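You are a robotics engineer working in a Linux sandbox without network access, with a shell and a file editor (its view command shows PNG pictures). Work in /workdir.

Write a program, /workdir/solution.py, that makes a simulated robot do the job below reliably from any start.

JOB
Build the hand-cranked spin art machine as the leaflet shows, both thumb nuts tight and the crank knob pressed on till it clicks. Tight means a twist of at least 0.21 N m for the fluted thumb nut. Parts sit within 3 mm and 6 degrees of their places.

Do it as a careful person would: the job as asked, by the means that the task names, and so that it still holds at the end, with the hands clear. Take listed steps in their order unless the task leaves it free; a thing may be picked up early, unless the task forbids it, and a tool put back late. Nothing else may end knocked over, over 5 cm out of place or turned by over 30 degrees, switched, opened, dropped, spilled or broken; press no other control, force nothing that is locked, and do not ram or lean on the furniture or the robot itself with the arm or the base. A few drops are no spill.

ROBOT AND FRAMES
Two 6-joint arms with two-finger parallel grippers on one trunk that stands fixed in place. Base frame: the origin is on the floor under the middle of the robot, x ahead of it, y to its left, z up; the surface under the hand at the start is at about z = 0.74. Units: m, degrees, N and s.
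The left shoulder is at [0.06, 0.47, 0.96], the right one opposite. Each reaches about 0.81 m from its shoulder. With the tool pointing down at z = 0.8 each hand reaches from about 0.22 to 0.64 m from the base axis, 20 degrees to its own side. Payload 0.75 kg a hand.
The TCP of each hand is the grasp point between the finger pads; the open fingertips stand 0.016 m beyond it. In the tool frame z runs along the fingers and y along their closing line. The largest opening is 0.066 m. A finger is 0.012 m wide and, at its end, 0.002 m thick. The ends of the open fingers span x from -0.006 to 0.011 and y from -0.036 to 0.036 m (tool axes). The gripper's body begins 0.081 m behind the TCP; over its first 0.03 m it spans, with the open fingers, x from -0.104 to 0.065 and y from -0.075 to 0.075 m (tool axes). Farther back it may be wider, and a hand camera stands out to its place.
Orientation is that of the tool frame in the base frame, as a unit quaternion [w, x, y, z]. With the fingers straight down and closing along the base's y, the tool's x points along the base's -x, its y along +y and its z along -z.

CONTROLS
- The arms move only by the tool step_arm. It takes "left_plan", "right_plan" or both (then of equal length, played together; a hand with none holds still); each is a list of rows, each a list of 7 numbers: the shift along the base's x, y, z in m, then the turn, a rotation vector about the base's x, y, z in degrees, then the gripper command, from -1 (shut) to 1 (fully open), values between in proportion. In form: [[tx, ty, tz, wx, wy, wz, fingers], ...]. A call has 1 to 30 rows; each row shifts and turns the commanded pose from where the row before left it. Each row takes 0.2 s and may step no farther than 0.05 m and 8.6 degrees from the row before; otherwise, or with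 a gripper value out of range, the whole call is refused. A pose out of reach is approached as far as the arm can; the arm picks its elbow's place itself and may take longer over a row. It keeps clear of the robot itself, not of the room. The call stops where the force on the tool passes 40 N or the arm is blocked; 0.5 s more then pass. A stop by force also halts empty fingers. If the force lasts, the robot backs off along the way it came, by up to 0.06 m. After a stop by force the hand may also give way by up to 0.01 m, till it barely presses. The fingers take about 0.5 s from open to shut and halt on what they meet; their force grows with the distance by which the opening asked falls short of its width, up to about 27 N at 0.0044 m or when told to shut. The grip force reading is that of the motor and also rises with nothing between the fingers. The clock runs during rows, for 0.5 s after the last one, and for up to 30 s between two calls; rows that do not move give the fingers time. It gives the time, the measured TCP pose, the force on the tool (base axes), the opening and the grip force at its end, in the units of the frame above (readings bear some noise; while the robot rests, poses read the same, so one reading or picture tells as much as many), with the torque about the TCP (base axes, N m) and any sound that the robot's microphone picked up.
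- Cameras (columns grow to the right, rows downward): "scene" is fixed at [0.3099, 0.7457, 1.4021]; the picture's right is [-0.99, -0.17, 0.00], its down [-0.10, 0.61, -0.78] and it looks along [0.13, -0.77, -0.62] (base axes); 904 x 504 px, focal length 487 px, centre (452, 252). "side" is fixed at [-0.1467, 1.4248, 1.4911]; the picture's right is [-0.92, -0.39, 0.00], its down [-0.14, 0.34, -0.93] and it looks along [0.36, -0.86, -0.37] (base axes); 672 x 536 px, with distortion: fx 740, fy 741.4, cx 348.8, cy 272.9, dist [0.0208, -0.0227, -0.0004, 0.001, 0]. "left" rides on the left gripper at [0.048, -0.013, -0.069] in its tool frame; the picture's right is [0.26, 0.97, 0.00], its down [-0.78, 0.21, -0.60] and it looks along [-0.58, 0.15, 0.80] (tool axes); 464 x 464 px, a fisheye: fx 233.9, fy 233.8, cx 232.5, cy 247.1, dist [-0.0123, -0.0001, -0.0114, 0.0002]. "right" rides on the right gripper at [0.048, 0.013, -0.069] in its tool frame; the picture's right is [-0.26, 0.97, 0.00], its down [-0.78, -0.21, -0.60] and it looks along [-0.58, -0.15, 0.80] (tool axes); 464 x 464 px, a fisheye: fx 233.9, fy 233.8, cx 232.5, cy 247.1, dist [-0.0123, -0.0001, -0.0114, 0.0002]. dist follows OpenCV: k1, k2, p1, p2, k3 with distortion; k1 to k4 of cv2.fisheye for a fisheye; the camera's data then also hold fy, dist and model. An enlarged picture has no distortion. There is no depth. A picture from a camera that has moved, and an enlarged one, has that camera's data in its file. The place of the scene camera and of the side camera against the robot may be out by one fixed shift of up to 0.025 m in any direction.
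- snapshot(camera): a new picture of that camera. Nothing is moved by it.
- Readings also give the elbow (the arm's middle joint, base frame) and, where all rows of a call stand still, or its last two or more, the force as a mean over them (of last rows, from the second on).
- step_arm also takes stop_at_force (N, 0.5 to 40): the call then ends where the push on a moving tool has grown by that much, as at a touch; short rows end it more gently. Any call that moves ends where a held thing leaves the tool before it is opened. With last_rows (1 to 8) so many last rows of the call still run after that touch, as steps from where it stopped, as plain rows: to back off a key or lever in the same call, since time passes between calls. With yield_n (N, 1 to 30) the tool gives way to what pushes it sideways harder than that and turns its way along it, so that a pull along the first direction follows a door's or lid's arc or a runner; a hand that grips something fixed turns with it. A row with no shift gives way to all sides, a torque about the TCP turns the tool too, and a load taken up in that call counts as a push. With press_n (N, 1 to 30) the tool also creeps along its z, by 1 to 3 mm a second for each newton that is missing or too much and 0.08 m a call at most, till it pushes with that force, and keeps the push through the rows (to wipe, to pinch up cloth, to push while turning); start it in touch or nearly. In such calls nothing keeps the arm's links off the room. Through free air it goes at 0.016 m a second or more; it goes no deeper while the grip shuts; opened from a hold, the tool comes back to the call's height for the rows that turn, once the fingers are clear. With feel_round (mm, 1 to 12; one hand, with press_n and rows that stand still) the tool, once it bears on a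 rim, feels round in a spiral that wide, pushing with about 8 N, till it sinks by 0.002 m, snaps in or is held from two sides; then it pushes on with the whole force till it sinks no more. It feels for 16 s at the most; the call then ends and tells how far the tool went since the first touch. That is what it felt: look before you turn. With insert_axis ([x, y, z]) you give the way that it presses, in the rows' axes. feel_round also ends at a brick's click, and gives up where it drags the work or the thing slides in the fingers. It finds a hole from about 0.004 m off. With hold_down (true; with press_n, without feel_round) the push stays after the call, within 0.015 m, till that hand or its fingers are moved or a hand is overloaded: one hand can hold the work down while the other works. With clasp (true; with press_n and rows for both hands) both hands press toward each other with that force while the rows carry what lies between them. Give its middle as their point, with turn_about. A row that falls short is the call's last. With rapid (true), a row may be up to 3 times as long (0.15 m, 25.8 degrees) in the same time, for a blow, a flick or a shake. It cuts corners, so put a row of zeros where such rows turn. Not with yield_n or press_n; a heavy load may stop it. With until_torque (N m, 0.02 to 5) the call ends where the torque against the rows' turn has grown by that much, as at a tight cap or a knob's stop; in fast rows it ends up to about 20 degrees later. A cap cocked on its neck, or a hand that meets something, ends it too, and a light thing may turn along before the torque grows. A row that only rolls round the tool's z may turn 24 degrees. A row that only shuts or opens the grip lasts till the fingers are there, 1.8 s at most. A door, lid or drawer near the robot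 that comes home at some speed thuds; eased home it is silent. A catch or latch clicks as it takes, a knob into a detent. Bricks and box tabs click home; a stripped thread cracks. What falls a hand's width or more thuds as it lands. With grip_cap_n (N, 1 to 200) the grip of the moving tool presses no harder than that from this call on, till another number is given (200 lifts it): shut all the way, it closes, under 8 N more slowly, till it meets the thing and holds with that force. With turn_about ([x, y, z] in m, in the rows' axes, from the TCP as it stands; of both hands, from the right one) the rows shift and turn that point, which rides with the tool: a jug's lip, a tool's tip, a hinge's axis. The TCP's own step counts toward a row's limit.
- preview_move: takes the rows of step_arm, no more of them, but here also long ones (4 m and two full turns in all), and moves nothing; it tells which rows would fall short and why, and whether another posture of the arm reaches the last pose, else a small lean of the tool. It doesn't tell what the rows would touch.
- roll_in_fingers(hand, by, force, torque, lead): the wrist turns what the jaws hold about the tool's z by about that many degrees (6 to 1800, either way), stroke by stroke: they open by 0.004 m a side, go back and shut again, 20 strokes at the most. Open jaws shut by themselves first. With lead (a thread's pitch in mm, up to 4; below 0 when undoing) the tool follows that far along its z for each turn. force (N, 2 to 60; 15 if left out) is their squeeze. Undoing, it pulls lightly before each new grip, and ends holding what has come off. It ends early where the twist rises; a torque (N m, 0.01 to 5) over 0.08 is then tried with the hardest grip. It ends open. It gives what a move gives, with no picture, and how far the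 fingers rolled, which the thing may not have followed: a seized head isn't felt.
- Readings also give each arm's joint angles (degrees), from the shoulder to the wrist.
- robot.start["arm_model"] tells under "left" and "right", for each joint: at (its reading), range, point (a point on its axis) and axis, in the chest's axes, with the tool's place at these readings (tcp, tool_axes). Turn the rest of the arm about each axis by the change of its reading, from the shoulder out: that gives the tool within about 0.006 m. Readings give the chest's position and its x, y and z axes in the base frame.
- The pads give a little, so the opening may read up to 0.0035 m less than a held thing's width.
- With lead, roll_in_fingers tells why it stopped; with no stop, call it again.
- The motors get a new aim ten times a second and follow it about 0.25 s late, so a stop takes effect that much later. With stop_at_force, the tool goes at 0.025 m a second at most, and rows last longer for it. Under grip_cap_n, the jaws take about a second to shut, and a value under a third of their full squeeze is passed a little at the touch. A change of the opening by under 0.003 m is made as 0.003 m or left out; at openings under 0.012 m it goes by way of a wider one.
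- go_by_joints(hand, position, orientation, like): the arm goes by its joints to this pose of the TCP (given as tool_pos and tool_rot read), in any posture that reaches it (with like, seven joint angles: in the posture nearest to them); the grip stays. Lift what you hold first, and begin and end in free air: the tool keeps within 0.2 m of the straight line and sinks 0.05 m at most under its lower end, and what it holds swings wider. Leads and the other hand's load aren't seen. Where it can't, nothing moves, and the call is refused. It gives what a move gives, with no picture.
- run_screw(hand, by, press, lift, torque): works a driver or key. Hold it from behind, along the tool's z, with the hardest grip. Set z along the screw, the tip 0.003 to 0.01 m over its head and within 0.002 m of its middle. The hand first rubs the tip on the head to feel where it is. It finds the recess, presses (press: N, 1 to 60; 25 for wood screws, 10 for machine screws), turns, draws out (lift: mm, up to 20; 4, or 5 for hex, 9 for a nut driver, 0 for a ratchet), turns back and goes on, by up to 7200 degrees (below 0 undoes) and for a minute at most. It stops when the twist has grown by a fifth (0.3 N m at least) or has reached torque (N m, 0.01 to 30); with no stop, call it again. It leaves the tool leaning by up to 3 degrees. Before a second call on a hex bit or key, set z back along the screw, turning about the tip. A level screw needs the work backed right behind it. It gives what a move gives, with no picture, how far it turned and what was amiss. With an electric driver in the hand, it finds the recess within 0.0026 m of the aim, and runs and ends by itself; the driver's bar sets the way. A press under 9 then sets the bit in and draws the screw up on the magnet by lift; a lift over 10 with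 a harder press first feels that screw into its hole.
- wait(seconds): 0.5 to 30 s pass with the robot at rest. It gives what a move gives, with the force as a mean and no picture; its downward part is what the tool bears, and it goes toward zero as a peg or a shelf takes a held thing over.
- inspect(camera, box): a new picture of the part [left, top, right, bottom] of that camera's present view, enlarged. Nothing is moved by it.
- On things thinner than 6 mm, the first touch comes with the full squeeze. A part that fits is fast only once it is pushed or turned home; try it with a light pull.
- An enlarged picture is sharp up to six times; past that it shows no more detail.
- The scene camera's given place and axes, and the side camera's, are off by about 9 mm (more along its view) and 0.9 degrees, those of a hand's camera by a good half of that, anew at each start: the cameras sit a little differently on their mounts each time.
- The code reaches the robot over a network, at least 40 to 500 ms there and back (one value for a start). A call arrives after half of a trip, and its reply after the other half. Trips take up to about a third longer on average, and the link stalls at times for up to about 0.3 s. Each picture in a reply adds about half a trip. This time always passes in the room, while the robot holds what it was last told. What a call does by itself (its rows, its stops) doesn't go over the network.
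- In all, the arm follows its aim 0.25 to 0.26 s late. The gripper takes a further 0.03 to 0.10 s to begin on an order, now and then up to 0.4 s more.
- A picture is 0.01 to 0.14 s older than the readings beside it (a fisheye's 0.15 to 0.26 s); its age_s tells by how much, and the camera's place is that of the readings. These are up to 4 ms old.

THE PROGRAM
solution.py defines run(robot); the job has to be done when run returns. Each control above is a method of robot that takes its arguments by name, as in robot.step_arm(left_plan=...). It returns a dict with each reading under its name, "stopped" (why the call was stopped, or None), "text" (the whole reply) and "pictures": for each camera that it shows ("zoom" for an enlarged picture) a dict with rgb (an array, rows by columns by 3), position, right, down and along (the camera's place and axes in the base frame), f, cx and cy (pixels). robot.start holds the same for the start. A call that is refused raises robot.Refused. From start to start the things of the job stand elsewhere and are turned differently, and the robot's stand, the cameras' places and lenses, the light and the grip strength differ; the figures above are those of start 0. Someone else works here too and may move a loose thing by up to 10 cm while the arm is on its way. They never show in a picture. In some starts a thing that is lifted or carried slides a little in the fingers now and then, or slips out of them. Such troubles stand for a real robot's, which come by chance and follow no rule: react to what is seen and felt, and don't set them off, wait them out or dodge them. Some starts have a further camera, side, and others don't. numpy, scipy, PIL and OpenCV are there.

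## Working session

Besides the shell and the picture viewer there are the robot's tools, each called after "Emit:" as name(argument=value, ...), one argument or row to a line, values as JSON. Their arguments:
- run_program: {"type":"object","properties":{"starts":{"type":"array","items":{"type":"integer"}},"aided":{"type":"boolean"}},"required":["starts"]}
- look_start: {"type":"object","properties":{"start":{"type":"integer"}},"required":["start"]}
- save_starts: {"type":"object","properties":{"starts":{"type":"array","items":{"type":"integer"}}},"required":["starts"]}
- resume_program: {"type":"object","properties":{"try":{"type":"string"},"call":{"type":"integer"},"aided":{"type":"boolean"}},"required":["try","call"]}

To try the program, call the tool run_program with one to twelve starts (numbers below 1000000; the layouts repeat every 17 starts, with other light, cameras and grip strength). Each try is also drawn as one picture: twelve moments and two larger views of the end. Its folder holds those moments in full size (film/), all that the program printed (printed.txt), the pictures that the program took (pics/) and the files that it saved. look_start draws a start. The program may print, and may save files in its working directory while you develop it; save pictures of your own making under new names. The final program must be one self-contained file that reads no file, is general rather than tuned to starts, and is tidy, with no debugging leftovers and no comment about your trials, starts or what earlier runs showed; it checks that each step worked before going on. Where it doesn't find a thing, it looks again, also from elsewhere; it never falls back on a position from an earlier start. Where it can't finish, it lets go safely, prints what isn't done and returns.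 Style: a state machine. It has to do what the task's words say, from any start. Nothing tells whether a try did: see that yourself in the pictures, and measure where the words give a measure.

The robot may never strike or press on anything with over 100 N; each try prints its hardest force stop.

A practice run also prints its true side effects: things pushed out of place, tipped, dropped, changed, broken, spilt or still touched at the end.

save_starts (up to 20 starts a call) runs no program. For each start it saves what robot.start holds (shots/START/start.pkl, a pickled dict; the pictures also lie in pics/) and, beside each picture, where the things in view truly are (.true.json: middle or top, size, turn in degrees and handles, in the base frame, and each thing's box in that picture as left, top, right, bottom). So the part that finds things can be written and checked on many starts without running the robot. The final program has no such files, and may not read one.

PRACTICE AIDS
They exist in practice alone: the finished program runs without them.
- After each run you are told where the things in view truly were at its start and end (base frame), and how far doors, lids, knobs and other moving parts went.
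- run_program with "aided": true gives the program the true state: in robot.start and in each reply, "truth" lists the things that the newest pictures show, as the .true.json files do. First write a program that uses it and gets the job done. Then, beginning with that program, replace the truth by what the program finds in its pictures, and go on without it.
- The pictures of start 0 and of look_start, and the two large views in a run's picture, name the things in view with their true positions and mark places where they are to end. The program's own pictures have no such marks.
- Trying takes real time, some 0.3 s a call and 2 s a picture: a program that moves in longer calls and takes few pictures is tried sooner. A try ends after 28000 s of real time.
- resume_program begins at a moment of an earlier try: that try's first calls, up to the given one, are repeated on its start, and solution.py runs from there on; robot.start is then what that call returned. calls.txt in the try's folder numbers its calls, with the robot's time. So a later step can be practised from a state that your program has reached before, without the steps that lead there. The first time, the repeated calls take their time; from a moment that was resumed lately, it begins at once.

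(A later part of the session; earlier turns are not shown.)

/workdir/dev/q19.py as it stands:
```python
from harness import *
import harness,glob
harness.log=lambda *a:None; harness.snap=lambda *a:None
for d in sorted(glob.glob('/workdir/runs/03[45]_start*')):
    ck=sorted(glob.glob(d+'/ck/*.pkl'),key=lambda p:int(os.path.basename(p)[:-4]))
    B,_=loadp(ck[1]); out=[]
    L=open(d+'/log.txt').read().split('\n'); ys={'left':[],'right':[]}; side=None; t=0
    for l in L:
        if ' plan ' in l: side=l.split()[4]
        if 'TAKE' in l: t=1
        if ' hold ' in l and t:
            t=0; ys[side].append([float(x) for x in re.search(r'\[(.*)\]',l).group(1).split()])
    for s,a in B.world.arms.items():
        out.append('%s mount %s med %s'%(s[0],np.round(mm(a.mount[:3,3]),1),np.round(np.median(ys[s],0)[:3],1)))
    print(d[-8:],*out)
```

Emit:
run_program(
  starts=[128,129,130,131,132,133,134,135,136,137,138,139],
)

```text
start 128: the program ran to its end; ended at 1854 s after 1165 calls; force stops 0; side effects: none; picture: runs/037_start128/film.png
truly, at the start (base frame, m): spin art base middle [0.391, -0.069, 0.777], turned -89.0 degrees; brass bush middle [0.273, -0.068, 0.744], turned -90.0 degrees; brass bush middle [0.254, 0.241, 0.744], turned 98.0 degrees; brass bush middle [0.197, 0.184, 0.744], turned -174.0 degrees; crank gear middle [0.541, -0.382, 0.767], turned 7.0 degrees; double gear middle [0.399, -0.445, 0.755], turned -90.0 degrees; spindle gear middle [0.523, -0.526, 0.775], turned -69.0 degrees; spacer pillar middle [0.263, 0.053, 0.76], turned -85.0 degrees; spacer pillar middle [0.263, -0.168, 0.76], turned 13.0 degrees; bridge bar middle [0.542, -0.055, 0.75], turned -84.0 degrees; spin paint bottle middle [0.381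, -0.575, 0.784], turned 121.0 degrees; spin paint bottle middle [0.434, -0.335, 0.784], turned -171.0 degrees; splash bowl middle [0.3, 0.371, 0.766], turned 164.0 degrees; canvas cradle middle [0.336, -0.297, 0.752], turned 3.0 degrees; mini canvas middle [0.239, -0.451, 0.748], turned 115.0 degrees; guard ring middle [0.677, 0.311, 0.748], turned 3.0 degrees
truly, at the end (base frame, m): spin art base middle [0.387, -0.069, 0.777], turned -89.0 degrees; brass bush middle [0.388, -0.153, 0.761], turned -89.0 degrees; brass bush middle [0.388, -0.081, 0.761], turned -66.0 degrees; brass bush middle [0.387, -0.013, 0.761], turned -11.0 degrees; crank gear middle [0.388, -0.154, 0.792], turned 3.0 degrees; double gear middle [0.387, -0.081, 0.78], turned -42.0 degrees; spindle gear middle [0.387, -0.012, 0.8], turned 3.0 degrees; spacer pillar middle [0.39, -0.227, 0.777], turned -82.0 degrees; spacer pillar middle [0.385, 0.089, 0.777], turned -121.0 degrees; bridge bar middle [0.388, -0.068, 0.808], turned -90.0 degrees; spin paint bottle middle [0.335, 0.089, 0.801], turned -163.0 degrees; spin paint bottle middle [0.435, 0.09, 0.801], turned -5.0 degrees; splash bowl middle [0.387, -0.012, 0.832], turned 149.0 degrees; canvas cradle middle [0.387, -0.012, 0.835], turned 91.0 degrees; mini canvas middle [0.387, -0.011, 0.848], turned 91.0 degrees; guard ring middle [0.386, -0.012, 0.858], turned -71.0 degrees
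The nut holds a twist of 0.35 N m.
The nut holds a twist of 0.39 N m.
Done: all parts are in their seats, the nuts are tight and the knob has clicked.

start 129: the program ran to its end; ended at 1725 s after 1244 calls; force stops 0; side effects: none; picture: runs/037_start129/film.png
truly, at the start (base frame, m): spin art base middle [0.395, -0.054, 0.777], turned -91.0 degrees; brass bush middle [0.213, -0.054, 0.744], turned 11.0 degrees; brass bush middle [0.208, 0.021, 0.744], turned 12.0 degrees; brass bush middle [0.358, 0.188, 0.744], turned -90.0 degrees; crank gear middle [0.682, -0.32, 0.767], turned -161.0 degrees; double gear middle [0.466, -0.428, 0.755], turned -88.0 degrees; spindle gear middle [0.615, -0.451, 0.775], turned -153.0 degrees; spacer pillar middle [0.27, -0.061, 0.76], turned -21.0 degrees; spacer pillar middle [0.236, 0.058, 0.76], turned 169.0 degrees; bridge bar middle [0.524, -0.052, 0.75], turned -88.0 degrees; spin paint bottle middle [0.371, -0.44, 0.784], turned 40.0 degrees; spin paint bottle middle [0.227, -0.33, 0.784], turned 31.0 degrees; splash bowl middle [0.318, 0.372, 0.766], turned 10.0 degrees; canvas cradle middle [0.347, -0.294, 0.752], turned 10.0 degrees; mini canvas middle [0.309, -0.519, 0.748], turned -15.0 degrees; guard ring middle [0.549, 0.36, 0.748], turned 111.0 degrees
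truly, at the end (base frame, m): spin art base middle [0.394, -0.054, 0.777], turned -91.0 degrees; brass bush middle [0.394, -0.139, 0.761], turned -125.0 degrees; brass bush middle [0.395, 0.001, 0.761], turned -124.0 degrees; brass bush middle [0.395, -0.067, 0.761], turned -135.0 degrees; crank gear middle [0.394, -0.139, 0.792], turned -88.0 degrees; double gear middle [0.394, -0.066, 0.78], turned -46.0 degrees; spindle gear middle [0.395, 0.001, 0.8], turned -90.0 degrees; spacer pillar middle [0.396, 0.104, 0.777], turned 83.0 degrees; spacer pillar middle [0.393, -0.212, 0.777], turned 17.0 degrees; bridge bar middle [0.394, -0.055, 0.808], turned -91.0 degrees; spin paint bottle middle [0.346, 0.104, 0.801], turned 129.0 degrees; spin paint bottle middle [0.446, 0.103, 0.801], turned 69.0 degrees; splash bowl middle [0.395, 0.001, 0.832], turned -83.0 degrees; canvas cradle middle [0.395, 0.002, 0.835], turned 90.0 degrees; mini canvas middle [0.396, 0.001, 0.848], turned -90.0 degrees; guard ring middle [0.395, 0.0, 0.858], turned 66.0 degrees
The nut holds a twist of 0.39 N m.
The nut holds a twist of 0.38 N m.
Setback: stopped in row 5 (left hand): the held thing left the tool; the commanded pose is now the measured one.
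Done: all parts are in their seats, the nuts are tight and the knob has clicked.

start 130: the program ran to its end; ended at 1732 s after 1265 calls; force stops 0; side effects: none; picture: runs/037_start130/film.png
truly, at the start (base frame, m): spin art base middle [0.384, 0.05, 0.777], turned -90.0 degrees; brass bush middle [0.283, 0.197, 0.744], turned 15.0 degrees; brass bush middle [0.212, 0.079, 0.744], turned -7.0 degrees; brass bush middle [0.272, 0.075, 0.744], turned -125.0 degrees; crank gear middle [0.546, -0.234, 0.767], turned -84.0 degrees; double gear middle [0.397, -0.319, 0.755], turned -89.0 degrees; spindle gear middle [0.482, -0.413, 0.775], turned 108.0 degrees; spacer pillar middle [0.225, 0.022, 0.76], turned 27.0 degrees; spacer pillar middle [0.347, -0.228, 0.76], turned -146.0 degrees; bridge bar middle [0.543, 0.051, 0.75], turned -89.0 degrees; spin paint bottle middle [0.234, -0.479, 0.784], turned -9.0 degrees; spin paint bottle middle [0.563, -0.414, 0.784], turned 140.0 degrees; splash bowl middle [0.327, 0.381, 0.766], turned -87.0 degrees; canvas cradle middle [0.356, -0.505, 0.752], turned 21.0 degrees; mini canvas middle [0.275, -0.339, 0.748], turned 44.0 degrees; guard ring middle [0.558, 0.433, 0.748], turned 66.0 degrees
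truly, at the end (base frame, m): spin art base middle [0.382, 0.051, 0.777], turned -90.0 degrees; brass bush middle [0.382, 0.039, 0.761], turned -13.0 degrees; brass bush middle [0.382, 0.107, 0.761], turned 130.0 degrees; brass bush middle [0.382, -0.034, 0.761], turned -96.0 degrees; crank gear middle [0.382, -0.034, 0.792], turned -87.0 degrees; double gear middle [0.383, 0.039, 0.78], turned -51.0 degrees; spindle gear middle [0.382, 0.107, 0.8], turned -94.0 degrees; spacer pillar middle [0.382, 0.208, 0.777], turned 179.0 degrees; spacer pillar middle [0.382, -0.107, 0.777], turned -144.0 degrees; bridge bar middle [0.382, 0.052, 0.808], turned -90.0 degrees; spin paint bottle middle [0.332, 0.209, 0.801], turned 95.0 degrees; spin paint bottle middle [0.433, 0.209, 0.801], turned -100.0 degrees; splash bowl middle [0.381, 0.108, 0.832], turned -116.0 degrees; canvas cradle middle [0.382, 0.107, 0.835], turned -91.0 degrees; mini canvas middle [0.382, 0.106, 0.848], turned -91.0 degrees; guard ring middle [0.381, 0.108, 0.858], turned 50.0 degrees
Setback: the spindle gear does not go on.
Setback: the bridge is not in its seat.
The nut holds a twist of 0.39 N m.
The nut holds a twist of 0.46 N m.
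Done: all parts are in their seats, the nuts are tight and the knob has clicked.

start 131: the program ran to its end; ended at 1655 s after 1122 calls; force stops 0; side effects: none; picture: runs/037_start131/film.png
truly, at the start (base frame, m): spin art base middle [0.384, 0.0, 0.777], turned -90.0 degrees; brass bush middle [0.227, -0.119, 0.744], turned -171.0 degrees; brass bush middle [0.262, 0.063, 0.744], turned -163.0 degrees; brass bush middle [0.227, 0.134, 0.744], turned 123.0 degrees; crank gear middle [0.489, -0.275, 0.767], turned -90.0 degrees; double gear middle [0.461, -0.429, 0.755], turned -74.0 degrees; spindle gear middle [0.587, -0.457, 0.775], turned 98.0 degrees; spacer pillar middle [0.191, -0.12, 0.76], turned -95.0 degrees; spacer pillar middle [0.576, -0.055, 0.76], turned -178.0 degrees; bridge bar middle [0.519, -0.026, 0.75], turned -90.0 degrees; spin paint bottle middle [0.341, -0.339, 0.784], turned -21.0 degrees; spin paint bottle middle [0.242, -0.236, 0.784], turned 93.0 degrees; splash bowl middle [0.387, 0.359, 0.766], turned -103.0 degrees; canvas cradle middle [0.336, -0.252, 0.752], turned -7.0 degrees; mini canvas middle [0.31, -0.521, 0.748], turned 158.0 degrees; guard ring middle [0.662, 0.284, 0.748], turned 94.0 degrees
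truly, at the end (base frame, m): spin art base middle [0.383, 0.0, 0.777], turned -90.0 degrees; brass bush middle [0.383, 0.056, 0.761], turned 52.0 degrees; brass bush middle [0.383, -0.085, 0.761], turned -119.0 degrees; crank gear middle [0.382, -0.085, 0.792], turned -94.0 degrees; double gear middle [0.383, -0.013, 0.78], turned -27.0 degrees; spindle gear middle [0.383, 0.056, 0.8], turned 89.0 degrees; spacer pillar middle [0.384, 0.158, 0.777], turned -90.0 degrees; spacer pillar middle [0.382, -0.158, 0.777], turned 164.0 degrees; bridge bar middle [0.383, 0.0, 0.808], turned -90.0 degrees; spin paint bottle middle [0.334, 0.157, 0.801], turned 144.0 degrees; spin paint bottle middle [0.433, 0.158, 0.801], turned 108.0 degrees; splash bowl middle [0.383, 0.057, 0.832], turned -134.0 degrees; canvas cradle middle [0.383, 0.056, 0.835], turned 88.0 degrees; mini canvas middle [0.383, 0.056, 0.848], turned 88.0 degrees; guard ring middle [0.383, 0.057, 0.858], turned 2.0 degrees; crank arm middle [0.381, -0.102, 0.821], turned -93.0 degrees
The nut holds a twist of 0.36 N m.
The nut holds a twist of 0.37 N m.
Done: all parts are in their seats, the nuts are tight and the knob has clicked.

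start 132: the program ran to its end; ended at 1736 s after 1231 calls; force stops 0; side effects: none; picture: runs/037_start132/film.png
truly, at the start (base frame, m): spin art base middle [0.434, 0.0, 0.777], turned -90.0 degrees; brass bush middle [0.254, -0.136, 0.744], turned -164.0 degrees; brass bush middle [0.272, 0.064, 0.744], turned 173.0 degrees; brass bush middle [0.332, 0.172, 0.744], turned -174.0 degrees; crank gear middle [0.565, -0.27, 0.767], turned -96.0 degrees; double gear middle [0.448, -0.494, 0.755], turned -178.0 degrees; spindle gear middle [0.624, -0.409, 0.775], turned 144.0 degrees; spacer pillar middle [0.283, -0.31, 0.76], turned -53.0 degrees; spacer pillar middle [0.281, -0.249, 0.76], turned -152.0 degrees; bridge bar middle [0.594, -0.014, 0.75], turned -85.0 degrees; spin paint bottle middle [0.318, -0.139, 0.784], turned -141.0 degrees; spin paint bottle middle [0.314, -0.447, 0.784], turned 166.0 degrees; splash bowl middle [0.341, 0.364, 0.766], turned -38.0 degrees; canvas cradle middle [0.403, -0.247, 0.752], turned 19.0 degrees; mini canvas middle [0.418, -0.387, 0.748], turned 169.0 degrees; guard ring middle [0.602, 0.424, 0.748], turned -154.0 degrees
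truly, at the end (base frame, m): spin art base middle [0.434, 0.0, 0.777], turned -90.0 degrees; brass bush middle [0.434, 0.056, 0.761], turned -59.0 degrees; brass bush middle [0.434, -0.085, 0.761], turned -172.0 degrees; brass bush middle [0.434, -0.012, 0.761], turned 171.0 degrees; crank gear middle [0.434, -0.085, 0.792], turned -92.0 degrees; double gear middle [0.434, -0.012, 0.78], turned -131.0 degrees; spindle gear middle [0.434, 0.056, 0.8], turned -179.0 degrees; spacer pillar middle [0.434, -0.157, 0.777], turned -65.0 degrees; spacer pillar middle [0.434, 0.159, 0.777], turned -137.0 degrees; bridge bar middle [0.435, -0.001, 0.808], turned -90.0 degrees; spin paint bottle middle [0.385, 0.158, 0.801], turned -112.0 degrees; spin paint bottle middle [0.483, 0.159, 0.801], turned -74.0 degrees; splash bowl middle [0.435, 0.055, 0.832], turned -68.0 degrees; canvas cradle middle [0.434, 0.056, 0.835], turned 92.0 degrees; mini canvas middle [0.434, 0.056, 0.848], turned 92.0 degrees; guard ring middle [0.434, 0.055, 0.858], turned 162.0 degrees
The nut holds a twist of 0.51 N m.
The nut holds a twist of 0.43 N m.
Done: all parts are in their seats, the nuts are tight and the knob has clicked.

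start 133: the program ran to its end; ended at 1898 s after 1135 calls; force stops 0; side effects: none; picture: runs/037_start133/film.png
truly, at the start (base frame, m): spin art base middle [0.434, -0.112, 0.777], turned -92.0 degrees; brass bush middle [0.293, -0.153, 0.744], turned 168.0 degrees; brass bush middle [0.287, 0.159, 0.744], turned -110.0 degrees; brass bush middle [0.35, 0.139, 0.744], turned 94.0 degrees; crank gear middle [0.555, -0.431, 0.767], turned 176.0 degrees; double gear middle [0.443, -0.647, 0.755], turned -19.0 degrees; spindle gear middle [0.699, -0.443, 0.775], turned 24.0 degrees; spacer pillar middle [0.325, 0.069, 0.76], turned 137.0 degrees; spacer pillar middle [0.364, -0.455, 0.76], turned 56.0 degrees; bridge bar middle [0.572, -0.135, 0.75], turned -91.0 degrees; spin paint bottle middle [0.287, -0.605, 0.784], turned -47.0 degrees; spin paint bottle middle [0.549, -0.551, 0.784], turned -77.0 degrees; splash bowl middle [0.403, 0.3, 0.766], turned 30.0 degrees; canvas cradle middle [0.388, -0.353, 0.752], turned 0.0 degrees; mini canvas middle [0.292, -0.46, 0.748], turned 86.0 degrees; guard ring middle [0.677, 0.295, 0.748], turned 170.0 degrees
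truly, at the end (base frame, m): spin art base middle [0.433, -0.112, 0.777], turned -92.0 degrees; brass bush middle [0.43, -0.197, 0.761], turned 151.0 degrees; brass bush middle [0.433, -0.124, 0.761], turned 64.0 degrees; brass bush middle [0.435, -0.056, 0.761], turned -152.0 degrees; crank gear middle [0.431, -0.197, 0.792], turned -180.0 degrees; double gear middle [0.433, -0.124, 0.78], turned 54.0 degrees; spindle gear middle [0.435, -0.056, 0.8], turned 84.0 degrees; spacer pillar middle [0.438, 0.045, 0.777], turned 151.0 degrees; spacer pillar middle [0.428, -0.269, 0.777], turned 86.0 degrees; bridge bar middle [0.433, -0.111, 0.808], turned -92.0 degrees; spin paint bottle middle [0.388, 0.047, 0.801], turned 42.0 degrees; spin paint bottle middle [0.488, 0.044, 0.801], turned -34.0 degrees; splash bowl middle [0.435, -0.056, 0.832], turned -97.0 degrees; canvas cradle middle [0.435, -0.056, 0.835], turned 88.0 degrees; mini canvas middle [0.435, -0.056, 0.848], turned 88.0 degrees; guard ring middle [0.436, -0.056, 0.858], turned 148.0 degrees
The nut holds a twist of 0.34 N m.
The nut holds a twist of 0.36 N m.
Done: all parts are in their seats, the nuts are tight and the knob has clicked.

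start 134: the program ran to its end; ended at 1788 s after 1277 calls; force stops 0; side effects: none; picture: runs/037_start134/film.png
truly, at the start (base frame, m): spin art base middle [0.42, -0.013, 0.777], turned -88.0 degrees; brass bush middle [0.301, 0.21, 0.744], turned 102.0 degrees; brass bush middle [0.239, 0.186, 0.744], turned -169.0 degrees; brass bush middle [0.275, -0.211, 0.744], turned -5.0 degrees; crank gear middle [0.566, -0.304, 0.767], turned -91.0 degrees; double gear middle [0.507, -0.51, 0.755], turned 68.0 degrees; spindle gear middle [0.634, -0.409, 0.775], turned 24.0 degrees; spacer pillar middle [0.28, -0.078, 0.76], turned 6.0 degrees; spacer pillar middle [0.244, 0.054, 0.76], turned -53.0 degrees; bridge bar middle [0.574, -0.002, 0.75], turned -87.0 degrees; spin paint bottle middle [0.388, -0.441, 0.784], turned 176.0 degrees; spin paint bottle middle [0.31, -0.443, 0.784], turned -1.0 degrees; splash bowl middle [0.354, 0.325, 0.766], turned -90.0 degrees; canvas cradle middle [0.415, -0.256, 0.752], turned 5.0 degrees; mini canvas middle [0.389, -0.338, 0.748], turned 7.0 degrees; guard ring middle [0.633, 0.395, 0.748], turned 15.0 degrees
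truly, at the end (base frame, m): spin art base middle [0.418, -0.012, 0.777], turned -89.0 degrees; brass bush middle [0.418, -0.025, 0.761], turned 13.0 degrees; brass bush middle [0.416, 0.044, 0.761], turned -77.0 degrees; brass bush middle [0.42, -0.097, 0.761], turned -4.0 degrees; crank gear middle [0.42, -0.097, 0.792], turned -89.0 degrees; double gear middle [0.418, -0.025, 0.78], turned 118.0 degrees; spindle gear middle [0.417, 0.044, 0.8], turned 93.0 degrees; spacer pillar middle [0.422, -0.17, 0.777], turned -23.0 degrees; spacer pillar middle [0.414, 0.145, 0.777], turned 66.0 degrees; bridge bar middle [0.418, -0.012, 0.808], turned -89.0 degrees; spin paint bottle middle [0.364, 0.145, 0.801], turned -78.0 degrees; spin paint bottle middle [0.465, 0.147, 0.801], turned 105.0 degrees; splash bowl middle [0.416, 0.045, 0.832], turned -104.0 degrees; canvas cradle middle [0.417, 0.044, 0.835], turned 93.0 degrees; mini canvas middle [0.417, 0.044, 0.848], turned -88.0 degrees; guard ring middle [0.416, 0.045, 0.858], turned -43.0 degrees
The nut holds a twist of 0.40 N m.
The nut holds a twist of 0.50 N m.
Done: all parts are in their seats, the nuts are tight and the knob has clicked.

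start 135: the program ran to its end; ended at 2043 s after 1350 calls; force stops 0; side effects: none; picture: runs/037_start135/film.png
truly, at the start (base frame, m): spin art base middle [0.484, 0.05, 0.777], turned -90.0 degrees; brass bush middle [0.665, 0.083, 0.744], turned 71.0 degrees; brass bush middle [0.301, -0.147, 0.744], turned 26.0 degrees; brass bush middle [0.355, 0.041, 0.744], turned -59.0 degrees; crank gear middle [0.64, -0.237, 0.767], turned -4.0 degrees; double gear middle [0.489, -0.319, 0.755], turned -103.0 degrees; spindle gear middle [0.629, -0.386, 0.775], turned -162.0 degrees; spacer pillar middle [0.314, -0.02, 0.76], turned -2.0 degrees; spacer pillar middle [0.355, -0.088, 0.76], turned -27.0 degrees; bridge bar middle [0.604, 0.041, 0.75], turned -87.0 degrees; spin paint bottle middle [0.355, -0.21, 0.784], turned -8.0 degrees; spin paint bottle middle [0.321, -0.427, 0.784], turned -27.0 degrees; splash bowl middle [0.407, 0.407, 0.766], turned -95.0 degrees; canvas cradle middle [0.443, -0.18, 0.752], turned -1.0 degrees; mini canvas middle [0.476, -0.485, 0.748], turned 0.0 degrees; guard ring middle [0.636, 0.398, 0.748], turned -81.0 degrees
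truly, at the end (base frame, m): spin art base middle [0.483, 0.051, 0.777], turned -90.0 degrees; brass bush middle [0.483, 0.107, 0.761], turned 125.0 degrees; brass bush middle [0.484, -0.034, 0.761], turned 99.0 degrees; brass bush middle [0.483, 0.038, 0.761], turned -58.0 degrees; crank gear middle [0.483, -0.034, 0.792], turned 2.0 degrees; double gear middle [0.483, 0.038, 0.78], turned -93.0 degrees; spindle gear middle [0.483, 0.107, 0.8], turned -86.0 degrees; spacer pillar middle [0.484, -0.108, 0.777], turned -24.0 degrees; spacer pillar middle [0.483, 0.208, 0.777], turned 4.0 degrees; bridge bar middle [0.484, 0.05, 0.808], turned -90.0 degrees; spin paint bottle middle [0.432, 0.209, 0.801], turned 21.0 degrees; spin paint bottle middle [0.533, 0.209, 0.801], turned 92.0 degrees; splash bowl middle [0.483, 0.107, 0.832], turned -124.0 degrees; canvas cradle middle [0.483, 0.107, 0.835], turned -90.0 degrees; mini canvas middle [0.482, 0.107, 0.848], turned 90.0 degrees; guard ring middle [0.484, 0.107, 0.858], turned -127.0 degrees
The nut holds a twist of 0.37 N m.
The nut holds a twist of 0.39 N m.
Setback: it is unclear how the ring is held.
Done: all parts are in their seats, the nuts are tight and the knob has clicked.

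start 136: the program ran to its end; ended at 1990 s after 1283 calls; force stops 0; side effects: none; picture: runs/037_start136/film.png
truly, at the start (base frame, m): spin art base middle [0.499, -0.095, 0.777], turned -95.0 degrees; brass bush middle [0.304, -0.029, 0.744], turned -99.0 degrees; brass bush middle [0.347, 0.095, 0.744], turned -156.0 degrees; brass bush middle [0.321, -0.102, 0.744], turned -44.0 degrees; crank gear middle [0.696, -0.365, 0.767], turned -102.0 degrees; double gear middle [0.432, -0.588, 0.755], turned 72.0 degrees; spindle gear middle [0.662, -0.522, 0.775], turned 147.0 degrees; spacer pillar middle [0.287, 0.232, 0.76], turned 5.0 degrees; spacer pillar middle [0.362, -0.018, 0.76], turned -44.0 degrees; bridge bar middle [0.652, -0.085, 0.75], turned -88.0 degrees; spin paint bottle middle [0.371, -0.211, 0.784], turned -78.0 degrees; spin paint bottle middle [0.568, -0.453, 0.784], turned -5.0 degrees; splash bowl middle [0.404, 0.225, 0.766], turned -90.0 degrees; canvas cradle middle [0.451, -0.35, 0.752], turned -1.0 degrees; mini canvas middle [0.468, -0.45, 0.748], turned -168.0 degrees; guard ring middle [0.635, 0.327, 0.748], turned -168.0 degrees
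truly, at the end (base frame, m): spin art base middle [0.498, -0.095, 0.777], turned -94.0 degrees; brass bush middle [0.497, -0.106, 0.761], turned -103.0 degrees; brass bush middle [0.502, -0.038, 0.761], turned 142.0 degrees; brass bush middle [0.491, -0.179, 0.761], turned -65.0 degrees; crank gear middle [0.491, -0.179, 0.792], turned 175.0 degrees; double gear middle [0.497, -0.107, 0.78], turned 137.0 degrees; spindle gear middle [0.502, -0.039, 0.8], turned 174.0 degrees; spacer pillar middle [0.51, 0.063, 0.777], turned -15.0 degrees; spacer pillar middle [0.486, -0.252, 0.777], turned -81.0 degrees; bridge bar middle [0.498, -0.094, 0.808], turned -94.0 degrees; spin paint bottle middle [0.46, 0.066, 0.801], turned -172.0 degrees; spin paint bottle middle [0.56, 0.058, 0.801], turned 112.0 degrees; splash bowl middle [0.503, -0.038, 0.832], turned 76.0 degrees; canvas cradle middle [0.502, -0.039, 0.835], turned 85.0 degrees; mini canvas middle [0.501, -0.039, 0.848], turned -94.0 degrees; guard ring middle [0.503, -0.038, 0.858], turned -156.0 degrees
The nut holds a twist of 0.37 N m.
The nut holds a twist of 0.38 N m.
Done: all parts are in their seats, the nuts are tight and the knob has clicked.

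start 137: the program ran to its end; ended at 2245 s after 1349 calls; force stops 0; side effects: none; picture: runs/037_start137/film.png
truly, at the start (base frame, m): spin art base middle [0.418, 0.028, 0.777], turned -92.0 degrees; brass bush middle [0.243, 0.215, 0.744], turned 22.0 degrees; brass bush middle [0.284, 0.185, 0.744], turned -76.0 degrees; brass bush middle [0.258, -0.032, 0.744], turned -64.0 degrees; crank gear middle [0.546, -0.265, 0.767], turned -89.0 degrees; double gear middle [0.368, -0.459, 0.755], turned 32.0 degrees; spindle gear middle [0.591, -0.405, 0.775], turned -146.0 degrees; spacer pillar middle [0.259, -0.15, 0.76], turned 1.0 degrees; spacer pillar middle [0.267, 0.095, 0.76], turned 73.0 degrees; bridge bar middle [0.584, 0.013, 0.75], turned -86.0 degrees; spin paint bottle middle [0.275, -0.241, 0.784], turned 12.0 degrees; spin paint bottle middle [0.451, -0.327, 0.784], turned 86.0 degrees; splash bowl middle [0.34, 0.352, 0.766], turned -168.0 degrees; canvas cradle middle [0.368, -0.261, 0.752], turned -6.0 degrees; mini canvas middle [0.293, -0.344, 0.748], turned -2.0 degrees; guard ring middle [0.624, 0.423, 0.748], turned -110.0 degrees
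truly, at the end (base frame, m): spin art base middle [0.417, 0.029, 0.777], turned -92.0 degrees; brass bush middle [0.419, 0.085, 0.761], turned 140.0 degrees; brass bush middle [0.417, 0.016, 0.761], turned -93.0 degrees; brass bush middle [0.415, -0.056, 0.761], turned -171.0 degrees; crank gear middle [0.415, -0.057, 0.792], turned -93.0 degrees; double gear middle [0.417, 0.016, 0.78], turned 144.0 degrees; spindle gear middle [0.419, 0.084, 0.8], turned -94.0 degrees; spacer pillar middle [0.413, -0.13, 0.777], turned 77.0 degrees; spacer pillar middle [0.423, 0.187, 0.777], turned 73.0 degrees; bridge bar middle [0.418, 0.028, 0.808], turned -92.0 degrees; spin paint bottle middle [0.372, 0.188, 0.801], turned 26.0 degrees; spin paint bottle middle [0.473, 0.185, 0.801], turned -156.0 degrees; splash bowl middle [0.419, 0.084, 0.832], turned 161.0 degrees; canvas cradle middle [0.419, 0.084, 0.835], turned 88.0 degrees; mini canvas middle [0.42, 0.085, 0.848], turned -91.0 degrees; guard ring middle [0.42, 0.085, 0.858], turned -173.0 degrees
The nut holds a twist of 0.32 N m.
The nut holds a twist of 0.44 N m.
Done: all parts are in their seats, the nuts are tight and the knob has clicked.

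start 138: the program ran to its end; ended at 2031 s after 1153 calls; force stops 0; side effects: none; picture: runs/037_start138/film.png
truly, at the start (base frame, m): spin art base middle [0.384, -0.05, 0.777], turned -90.0 degrees; brass bush middle [0.212, -0.064, 0.744], turned 123.0 degrees; brass bush middle [0.235, 0.079, 0.744], turned -126.0 degrees; brass bush middle [0.209, 0.181, 0.744], turned 171.0 degrees; crank gear middle [0.513, -0.326, 0.767], turned -80.0 degrees; double gear middle [0.505, -0.478, 0.755], turned -71.0 degrees; spindle gear middle [0.379, -0.569, 0.775], turned 80.0 degrees; spacer pillar middle [0.278, -0.053, 0.76], turned -151.0 degrees; spacer pillar middle [0.277, 0.193, 0.76], turned 179.0 degrees; bridge bar middle [0.542, -0.035, 0.75], turned -91.0 degrees; spin paint bottle middle [0.272, -0.123, 0.784], turned -137.0 degrees; spin paint bottle middle [0.252, -0.479, 0.784], turned -38.0 degrees; splash bowl middle [0.302, 0.328, 0.766], turned -174.0 degrees; canvas cradle middle [0.388, -0.326, 0.752], turned -93.0 degrees; mini canvas middle [0.248, -0.395, 0.748], turned 170.0 degrees; guard ring middle [0.572, 0.391, 0.748], turned 150.0 degrees
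truly, at the end (base frame, m): spin art base middle [0.384, -0.049, 0.777], turned -90.0 degrees; brass bush middle [0.383, -0.061, 0.761], turned -11.0 degrees; brass bush middle [0.384, -0.134, 0.761], turned 99.0 degrees; brass bush middle [0.383, 0.007, 0.761], turned -52.0 degrees; crank gear middle [0.384, -0.134, 0.792], turned -90.0 degrees; double gear middle [0.384, -0.061, 0.78], turned -13.0 degrees; spindle gear middle [0.383, 0.007, 0.8], turned -179.0 degrees; spacer pillar middle [0.385, -0.207, 0.777], turned 170.0 degrees; spacer pillar middle [0.383, 0.109, 0.777], turned -165.0 degrees; bridge bar middle [0.383, -0.049, 0.808], turned -89.0 degrees; spin paint bottle middle [0.333, 0.108, 0.801], turned -106.0 degrees; spin paint bottle middle [0.433, 0.109, 0.801], turned 53.0 degrees; splash bowl middle [0.383, 0.008, 0.832], turned 158.0 degrees; canvas cradle middle [0.383, 0.007, 0.835], turned -90.0 degrees; mini canvas middle [0.383, 0.007, 0.848], turned 91.0 degrees; guard ring middle [0.382, 0.007, 0.858], turned 106.0 degrees
The nut holds a twist of 0.42 N m.
The nut holds a twist of 0.35 N m.
Done: all parts are in their seats, the nuts are tight and the knob has clicked.

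start 139: the program ran to its end; ended at 2376 s after 1422 calls; force stops 0; side effects: none; picture: runs/037_start139/film.png
truly, at the start (base frame, m): spin art base middle [0.478, -0.022, 0.777], turned -92.0 degrees; brass bush middle [0.345, -0.036, 0.744], turned -119.0 degrees; brass bush middle [0.304, 0.088, 0.744], turned 154.0 degrees; brass bush middle [0.329, -0.243, 0.744], turned -37.0 degrees; crank gear middle [0.597, -0.309, 0.767], turned -88.0 degrees; double gear middle [0.672, -0.48, 0.755], turned -177.0 degrees; spindle gear middle [0.518, -0.548, 0.775], turned -31.0 degrees; spacer pillar middle [0.368, 0.112, 0.76], turned 36.0 degrees; spacer pillar middle [0.323, 0.205, 0.76], turned 38.0 degrees; bridge bar middle [0.606, -0.055, 0.75], turned -92.0 degrees; spin paint bottle middle [0.476, -0.395, 0.784], turned -179.0 degrees; spin paint bottle middle [0.352, -0.346, 0.784], turned -122.0 degrees; splash bowl middle [0.417, 0.356, 0.766], turned 175.0 degrees; canvas cradle middle [0.452, -0.308, 0.752], turned 3.0 degrees; mini canvas middle [0.357, -0.465, 0.748], turned 104.0 degrees; guard ring middle [0.683, 0.379, 0.748], turned -78.0 degrees
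truly, at the end (base frame, m): spin art base middle [0.478, -0.022, 0.777], turned -92.0 degrees; brass bush middle [0.475, -0.106, 0.761], turned -54.0 degrees; crank gear middle [0.475, -0.107, 0.792], turned -94.0 degrees; double gear middle [0.477, -0.034, 0.78], turned -113.0 degrees; spindle gear middle [0.479, 0.034, 0.8], turned -2.0 degrees; spacer pillar middle [0.473, -0.18, 0.777], turned 18.0 degrees; spacer pillar middle [0.482, 0.136, 0.777], turned 51.0 degrees; bridge bar middle [0.478, -0.021, 0.808], turned -92.0 degrees; spin paint bottle middle [0.433, 0.137, 0.801], turned -61.0 degrees; spin paint bottle middle [0.532, 0.135, 0.801], turned -95.0 degrees; splash bowl middle [0.48, 0.035, 0.832], turned 173.0 degrees; canvas cradle middle [0.479, 0.034, 0.835], turned -92.0 degrees; mini canvas middle [0.48, 0.033, 0.848], turned 88.0 degrees; guard ring middle [0.48, 0.035, 0.858], turned -109.0 degrees; crank arm middle [0.474, -0.123, 0.821], turned -94.0 degrees; fluted thumb nut middle [0.473, -0.18, 0.816], turned 167.0 degrees
Setback: the spindle gear does not go on.
Setback: the nut does not sink over the tip of its stud.
Setback: the nut does not sink over the tip of its stud.
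The nut holds a twist of 0.34 N m.
The nut holds a twist of 0.45 N m.
Done: all parts are in their seats, the nuts are tight and the knob has clicked.
```

```bash
cd /workdir && sed -i 's/03\[45\]_start/037_start/' dev/q19.py && (cd dev; python3 q19.py); python3 dev/lg.py 037 | cut -c1-220 | head -60
```

```text
start128 l mount [ 42.2 -13.6 -64.4] med [-0.1  0.  -0.4] r mount [ 40.8  16.5 -57.7] med [-0.1  0.  -0.2]
start129 l mount [ 44.6 -14.7 -66. ] med [-0.4  0.  -0.2] r mount [ 41.   14.5 -69.9] med [-0.1  0.  -0.4]
start130 l mount [ 45.7 -11.  -67.8] med [0.  0.1 0. ] r mount [ 51.9  13.1 -74.3] med [-0.2  0.  -0.3]
start131 l mount [ 45.6 -10.7 -66.8] med [-0.6  0.  -0.4] r mount [ 44.    7.3 -68.7] med [-0.3  0.  -0.4]
start132 l mount [ 52.  -16.2 -71.1] med [-0.2  0.1 -0.1] r mount [ 46.9   9.5 -70.4] med [0.1 0.  0. ]
start133 l mount [ 46.4 -16.8 -71.3] med [-0.1  0.1 -0.2] r mount [ 48.   11.  -79.3] med [-0.3  0.  -0.3]
start134 l mount [ 44.  -14.8 -71.2] med [ 0.1  0.  -0.4] r mount [ 40.9  13.4 -67. ] med [ 0.3  0.  -0.1]
start135 l mount [ 36.4  -8.7 -57.6] med [0.  0.1 0. ] r mount [ 41.8   7.9 -70. ] med [ 0.2  0.  -0.2]
start136 l mount [ 41.3 -10.8 -72.6] med [0.8 0.  0.1] r mount [ 55.6  11.3 -78. ] med [ 0.2  0.  -0.2]
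start137 l mount [ 39.3 -12.6 -69.9] med [ 0.2  0.  -0.3] r mount [ 49.   14.4 -72.4] med [-0.2 -0.1 -0.4]
start138 l mount [ 44.6  -9.2 -68.1] med [ 0.3 -0.1 -0.1] r mount [ 35.8   8.2 -65.3] med [ 0.2 -0.  -0.4]
start139 l mount [ 46.2 -14.  -72.4] med [ 0.1 -0.1 -0.1] r mount [ 47.4  12.2 -79.1] med [-0.2  0.  -0.2]
037_start128 |5@289 feed13@332 ease |9@503 tw0.34 tw0.35 |10@592 sd tw0.38 tw0.39 |11@713 sd |17@979 sd |18@1057 sd snap |19@1136 
   1165(1854s) END done 19 real 3088 cpu 160 rss 247
037_start129 |2@150 sd |9@510 tw0.36 tw0.39 |10@593 sd tw0.41 tw0.38 |11@714 sd sd 
   798 ! step_arm | stopped in row 5 (left hand): the held thing left the tool; the commanded pose is now the measured one [([0.3307, 0.0
   798(1088s) SETBACK stopped in row 5 (left hand): the held thing left the tool; the commanded pose is now the measured one
   search sd |17@1063 sd |18@1148 sd snap |19@1235 
   1244(1725s) END done 19 real 2842 cpu 212 rss 250
037_start130 |5@307 
   345(435s) SETBACK the spindle gear does not go on
   ease ease |8@489 
   554(677s) SETBACK the bridge is not in its seat
   |9@608 tw0.41 tw0.39 |10@697 sd tw0.31 tw0.46 |11@822 sd sd |12@924 sd |18@1176 snap |19@1233 
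   1265(1732s) END done 19 real 3009 cpu 175 rss 246
037_start131 |7@398 sd |9@531 tw0.42 tw0.36 |10@617 sd tw0.35 tw0.37 |11@737 sd |17@975 sd |18@1046 snap |19@1096 
   1122(1655s) END done 19 real 2657 cpu 142 rss 244
037_start132 |2@150 sd |4@275 feed12@316 ease |7@440 sd |8@519 ease |9@578 tw0.33 tw0.51 |10@663 tw0.40 tw0.43 |11@755 sd |14@902 sd |17@1042 sd |18@1118 sd snap |19@1221 
   1231(1736s) END done 19 real 2964 cpu 179 rss 247
037_start133 |5@281 feed14@326 ease |9@497 tw0.32 tw0.34 |10@578 sd tw0.37 tw0.36 |17@929 sd |18@1003 sd snap |19@1088 
   1135(1898s) END done 19 real 3154 cpu 143 rss 247
037_start134 |4@249 ease |8@445 feed10@492 |9@497 tw0.39 tw0.40 
   587 ! step_arm right hand out of reach, approached as far as the arm can: row 1 (row 1: the arm can't take that pose from this posture
   |10@591 sd tw0.37 tw0.50 |11@720 sd sd |12@827 sd |14@936 sd |15@1010 push |17@1103 sd |18@1176 sd snap |19@1267 
   1277(1788s) END done 19 real 3067 cpu 184 rss 247
037_start135 |4@253 ease feed10@309 ease |5@324 sd feed12@397 ease |9@573 tw0.41 tw0.37 |10@662 feed13@704 tw0.39 tw0.39 |11@763 sd |12@830 sd |14@933 sd |15@1011 sd |16@1085 nohold@1106 
   1106(1632s) SETBACK it is unclear how the ring is held
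   put_back sd |17@1156 sd |18@1231 sd snap |19@1318 
   1350(2043s) END done 19 real 3344 cpu 201 rss 254
037_start136 |5@358 ease |8@525 push |9@599 tw0.36 tw0.37 |10@695 sd tw0.35 tw0.38 |11@824 sd |17@1094 sd |18@1170 sd snap |19@1253 
   1283(1990s) END done 19 real 3260 cpu 163 rss 246
037_start137 |5@310 feed12@362 ease |9@533 tw0.31 tw0.32 |10@623 sd tw0.45 tw0.44 |11@750 sd |12@818 sd |14@926 sd |15@1000 search search search |17@1144 sd |18@1222 sd snap |19@1314 
   1349(2245s) END done 19 real 3506 cpu 236 rss 248
037_start138 |4@251 ease |8@434 ease |9@498 tw0.31 tw0.42 |10@589 sd tw0.31 tw0.35 |11@702 sd sd |17@980 sd |18@1057 ease snap |19@1144 
   1153(2030s) END done 19 real 3503 cpu 179 rss 244
037_start139 |5@318 search feed11@366 
   366(584s) SETBACK the spindle gear does not go on
   feed13@401 ease |7@477 search feed53@581 |8@586 push |9@653 
   691(1072s) SETBACK the nut does not sink over the tip of its stud
   711(1101s) SETBACK the nut does not sink over the tip of its stud
   feed13@736 tw0.33 tw0.34 |10@799 sd tw0.36 tw0.45 |11@925 sd |12@988 sd |17@1218 sd |18@1288 sd snap |19@1389 
   1422(2376s) END done 19 real 3846 cpu 228 rss 249
```

```bash
cd /workdir; ls dev | head -100; ls src; wc -l src/*
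```

```text
CAM.pkl
H1.pkl
H11.pkl
H5.pkl
W.pkl
W0.pkl
W10.pkl
W12.pkl
W16.pkl
W20.pkl
W7.pkl
__pycache__
arm0.py
build.py
bundle.py
ctl.json
endsheet.py
fv.py
harness.py
kin_test.py
kin_test2.py
layouts.pkl
leaf.png
leaf.py
lg.py
m.png
m1.png
mf.py
mon.sh
mounts0.pkl
mounts1.pkl
n1.py
n2.py
n3.py
n4.py
o1
o1.txt
o11
o2.txt
o28
o5
off.py
params.json
params0.json
plot.py
pshapes.py
q1.py
q10.py
q11.py
q12.py
q13.py
q14.py
q15.py
q16.py
q17.py
q18.py
q19.py
q2.py
q20.py
q21.py
q22.py
q23.py
q24.py
q25.py
q26.py
q3.py
q4.py
q5.py
q6.py
q7.py
q8.py
q9.py
rd.py
rf.py
rh.py
sim.py
simA.txt
simB.txt
sol_027.py
sol_033.py
src_025
src_027
src_029
src_030
src_031
src_032
src_033
src_034
src_035
src_037
t1.py
t10.py
t11.py
t12.py
t13.py
t14.py
t15.py
t16.py
t17.py
t18.py
__pycache__
a_geom.py
b_kin.py
c_solids.py
d_parts.py
e_vision.py
f_belief.py
g_arm.py
h_find.py
i_world.py
j_space.py
k_plan.py
l_task.py
      0 src/__pycache__
    100 src/a_geom.py
     55 src/b_kin.py
    175 src/c_solids.py
    114 src/d_parts.py
    327 src/e_vision.py
     93 src/f_belief.py
    277 src/g_arm.py
    212 src/h_find.py
    260 src/i_world.py
    112 src/j_space.py
    364 src/k_plan.py
    709 src/l_task.py
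   2798 totalwc: src/__pycache__: Is a directory
```

```bash
cd /workdir; diff -rq src dev/src_037 | grep -v pycache; W=220 python3 dev/lg.py 037_start130 320 375 | head -90
```

```text
320 obs r d [0. -0.1 -0.2 0 0 0 ] spindle gear:90
327 hold True 90 moved(tool) [-0.7 -0.2 -0.3 0.2 -0.4 -0.5] open 20.8
327 CARRY 5 spindle gear
328 INSERT 5 spindle gear
331 hold True 89 moved(tool) [0. 0 -0.2 -0.1 0.1 -0.1] open 20.8
331 obs r d [0.2 0.2 0.1 0 0 0 ] base:88
332 sink to 33.0 [0.6 -0.6 31.7 -0.1 0.1 -0.1]
333 sink to 29.0 [1. -1.5 27.3 -0.1 -0.1 -0.4]
336 home 1.5 in 3 [-0.4 -0.7 -2.6 0.2 0.1 -0.2]
345 feed to 19.0 False (0.1 0.7|25.2)(0.4 -0.4|24.7)(0.3 0.8|25.1)(0.3 1.1|25.1)(0.2 -0.8|25.1)(1.2 2.7|25.2)(0.2 0.8|25.7)(1.1 0.8|25.3)(2.0 2.8|25.1) [-0.3 0.2 0.2] F [-8. -15.2 3.6]
345 SETBACK the spindle gear does not go on
345 RECOVER 5 spindle gear
346 CARRY 5 spindle gear
347 INSERT 5 spindle gear
350 hold True 90 moved(tool) [2.1 -0.1 -1.4 -0.8 5.1 -2.3] open 20.8
350 obs r d [0. 0 0. 0 0 0.] base:84
353 home 0.9 in 3 [0. 0 -0.3 -0.6 1.1 0.2]
358 feed to 19.0 True (0.9 1.1|29.6)(-0.7 -1.4|25.2)(-0.7 -1.0|22.8)(-0.4 -0.8|20.3)(-0.5 -0.8|19.9) [0.4 0.4 0.6] F [8.4 16. -2.1]
365 feed to 1.0 False (-0.4 -0.8|16.0)(-0.3 -0.5|11.1)(-0.0 -0.2|8.4)(-0.0 0.0|7.7)(-0.0 0.1|10.7)(0.2 0.2|10.0)(0.2 0.4|9.0) [1.7 0.1 -1.9] F [4.2 7.6 1.7]
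366 sink to 12.0 [-0.3 -0.5 15.1 0.2 -0.1 0.1]
369 hold True 85 moved(tool) [0.2 0 0.1 -0.2 0.3 -0.2] open 20.4
370 sink to 12.0 [-0.1 -0.6 11.1 0.1 -0.2 0 ]
370 EASE 13.0
```

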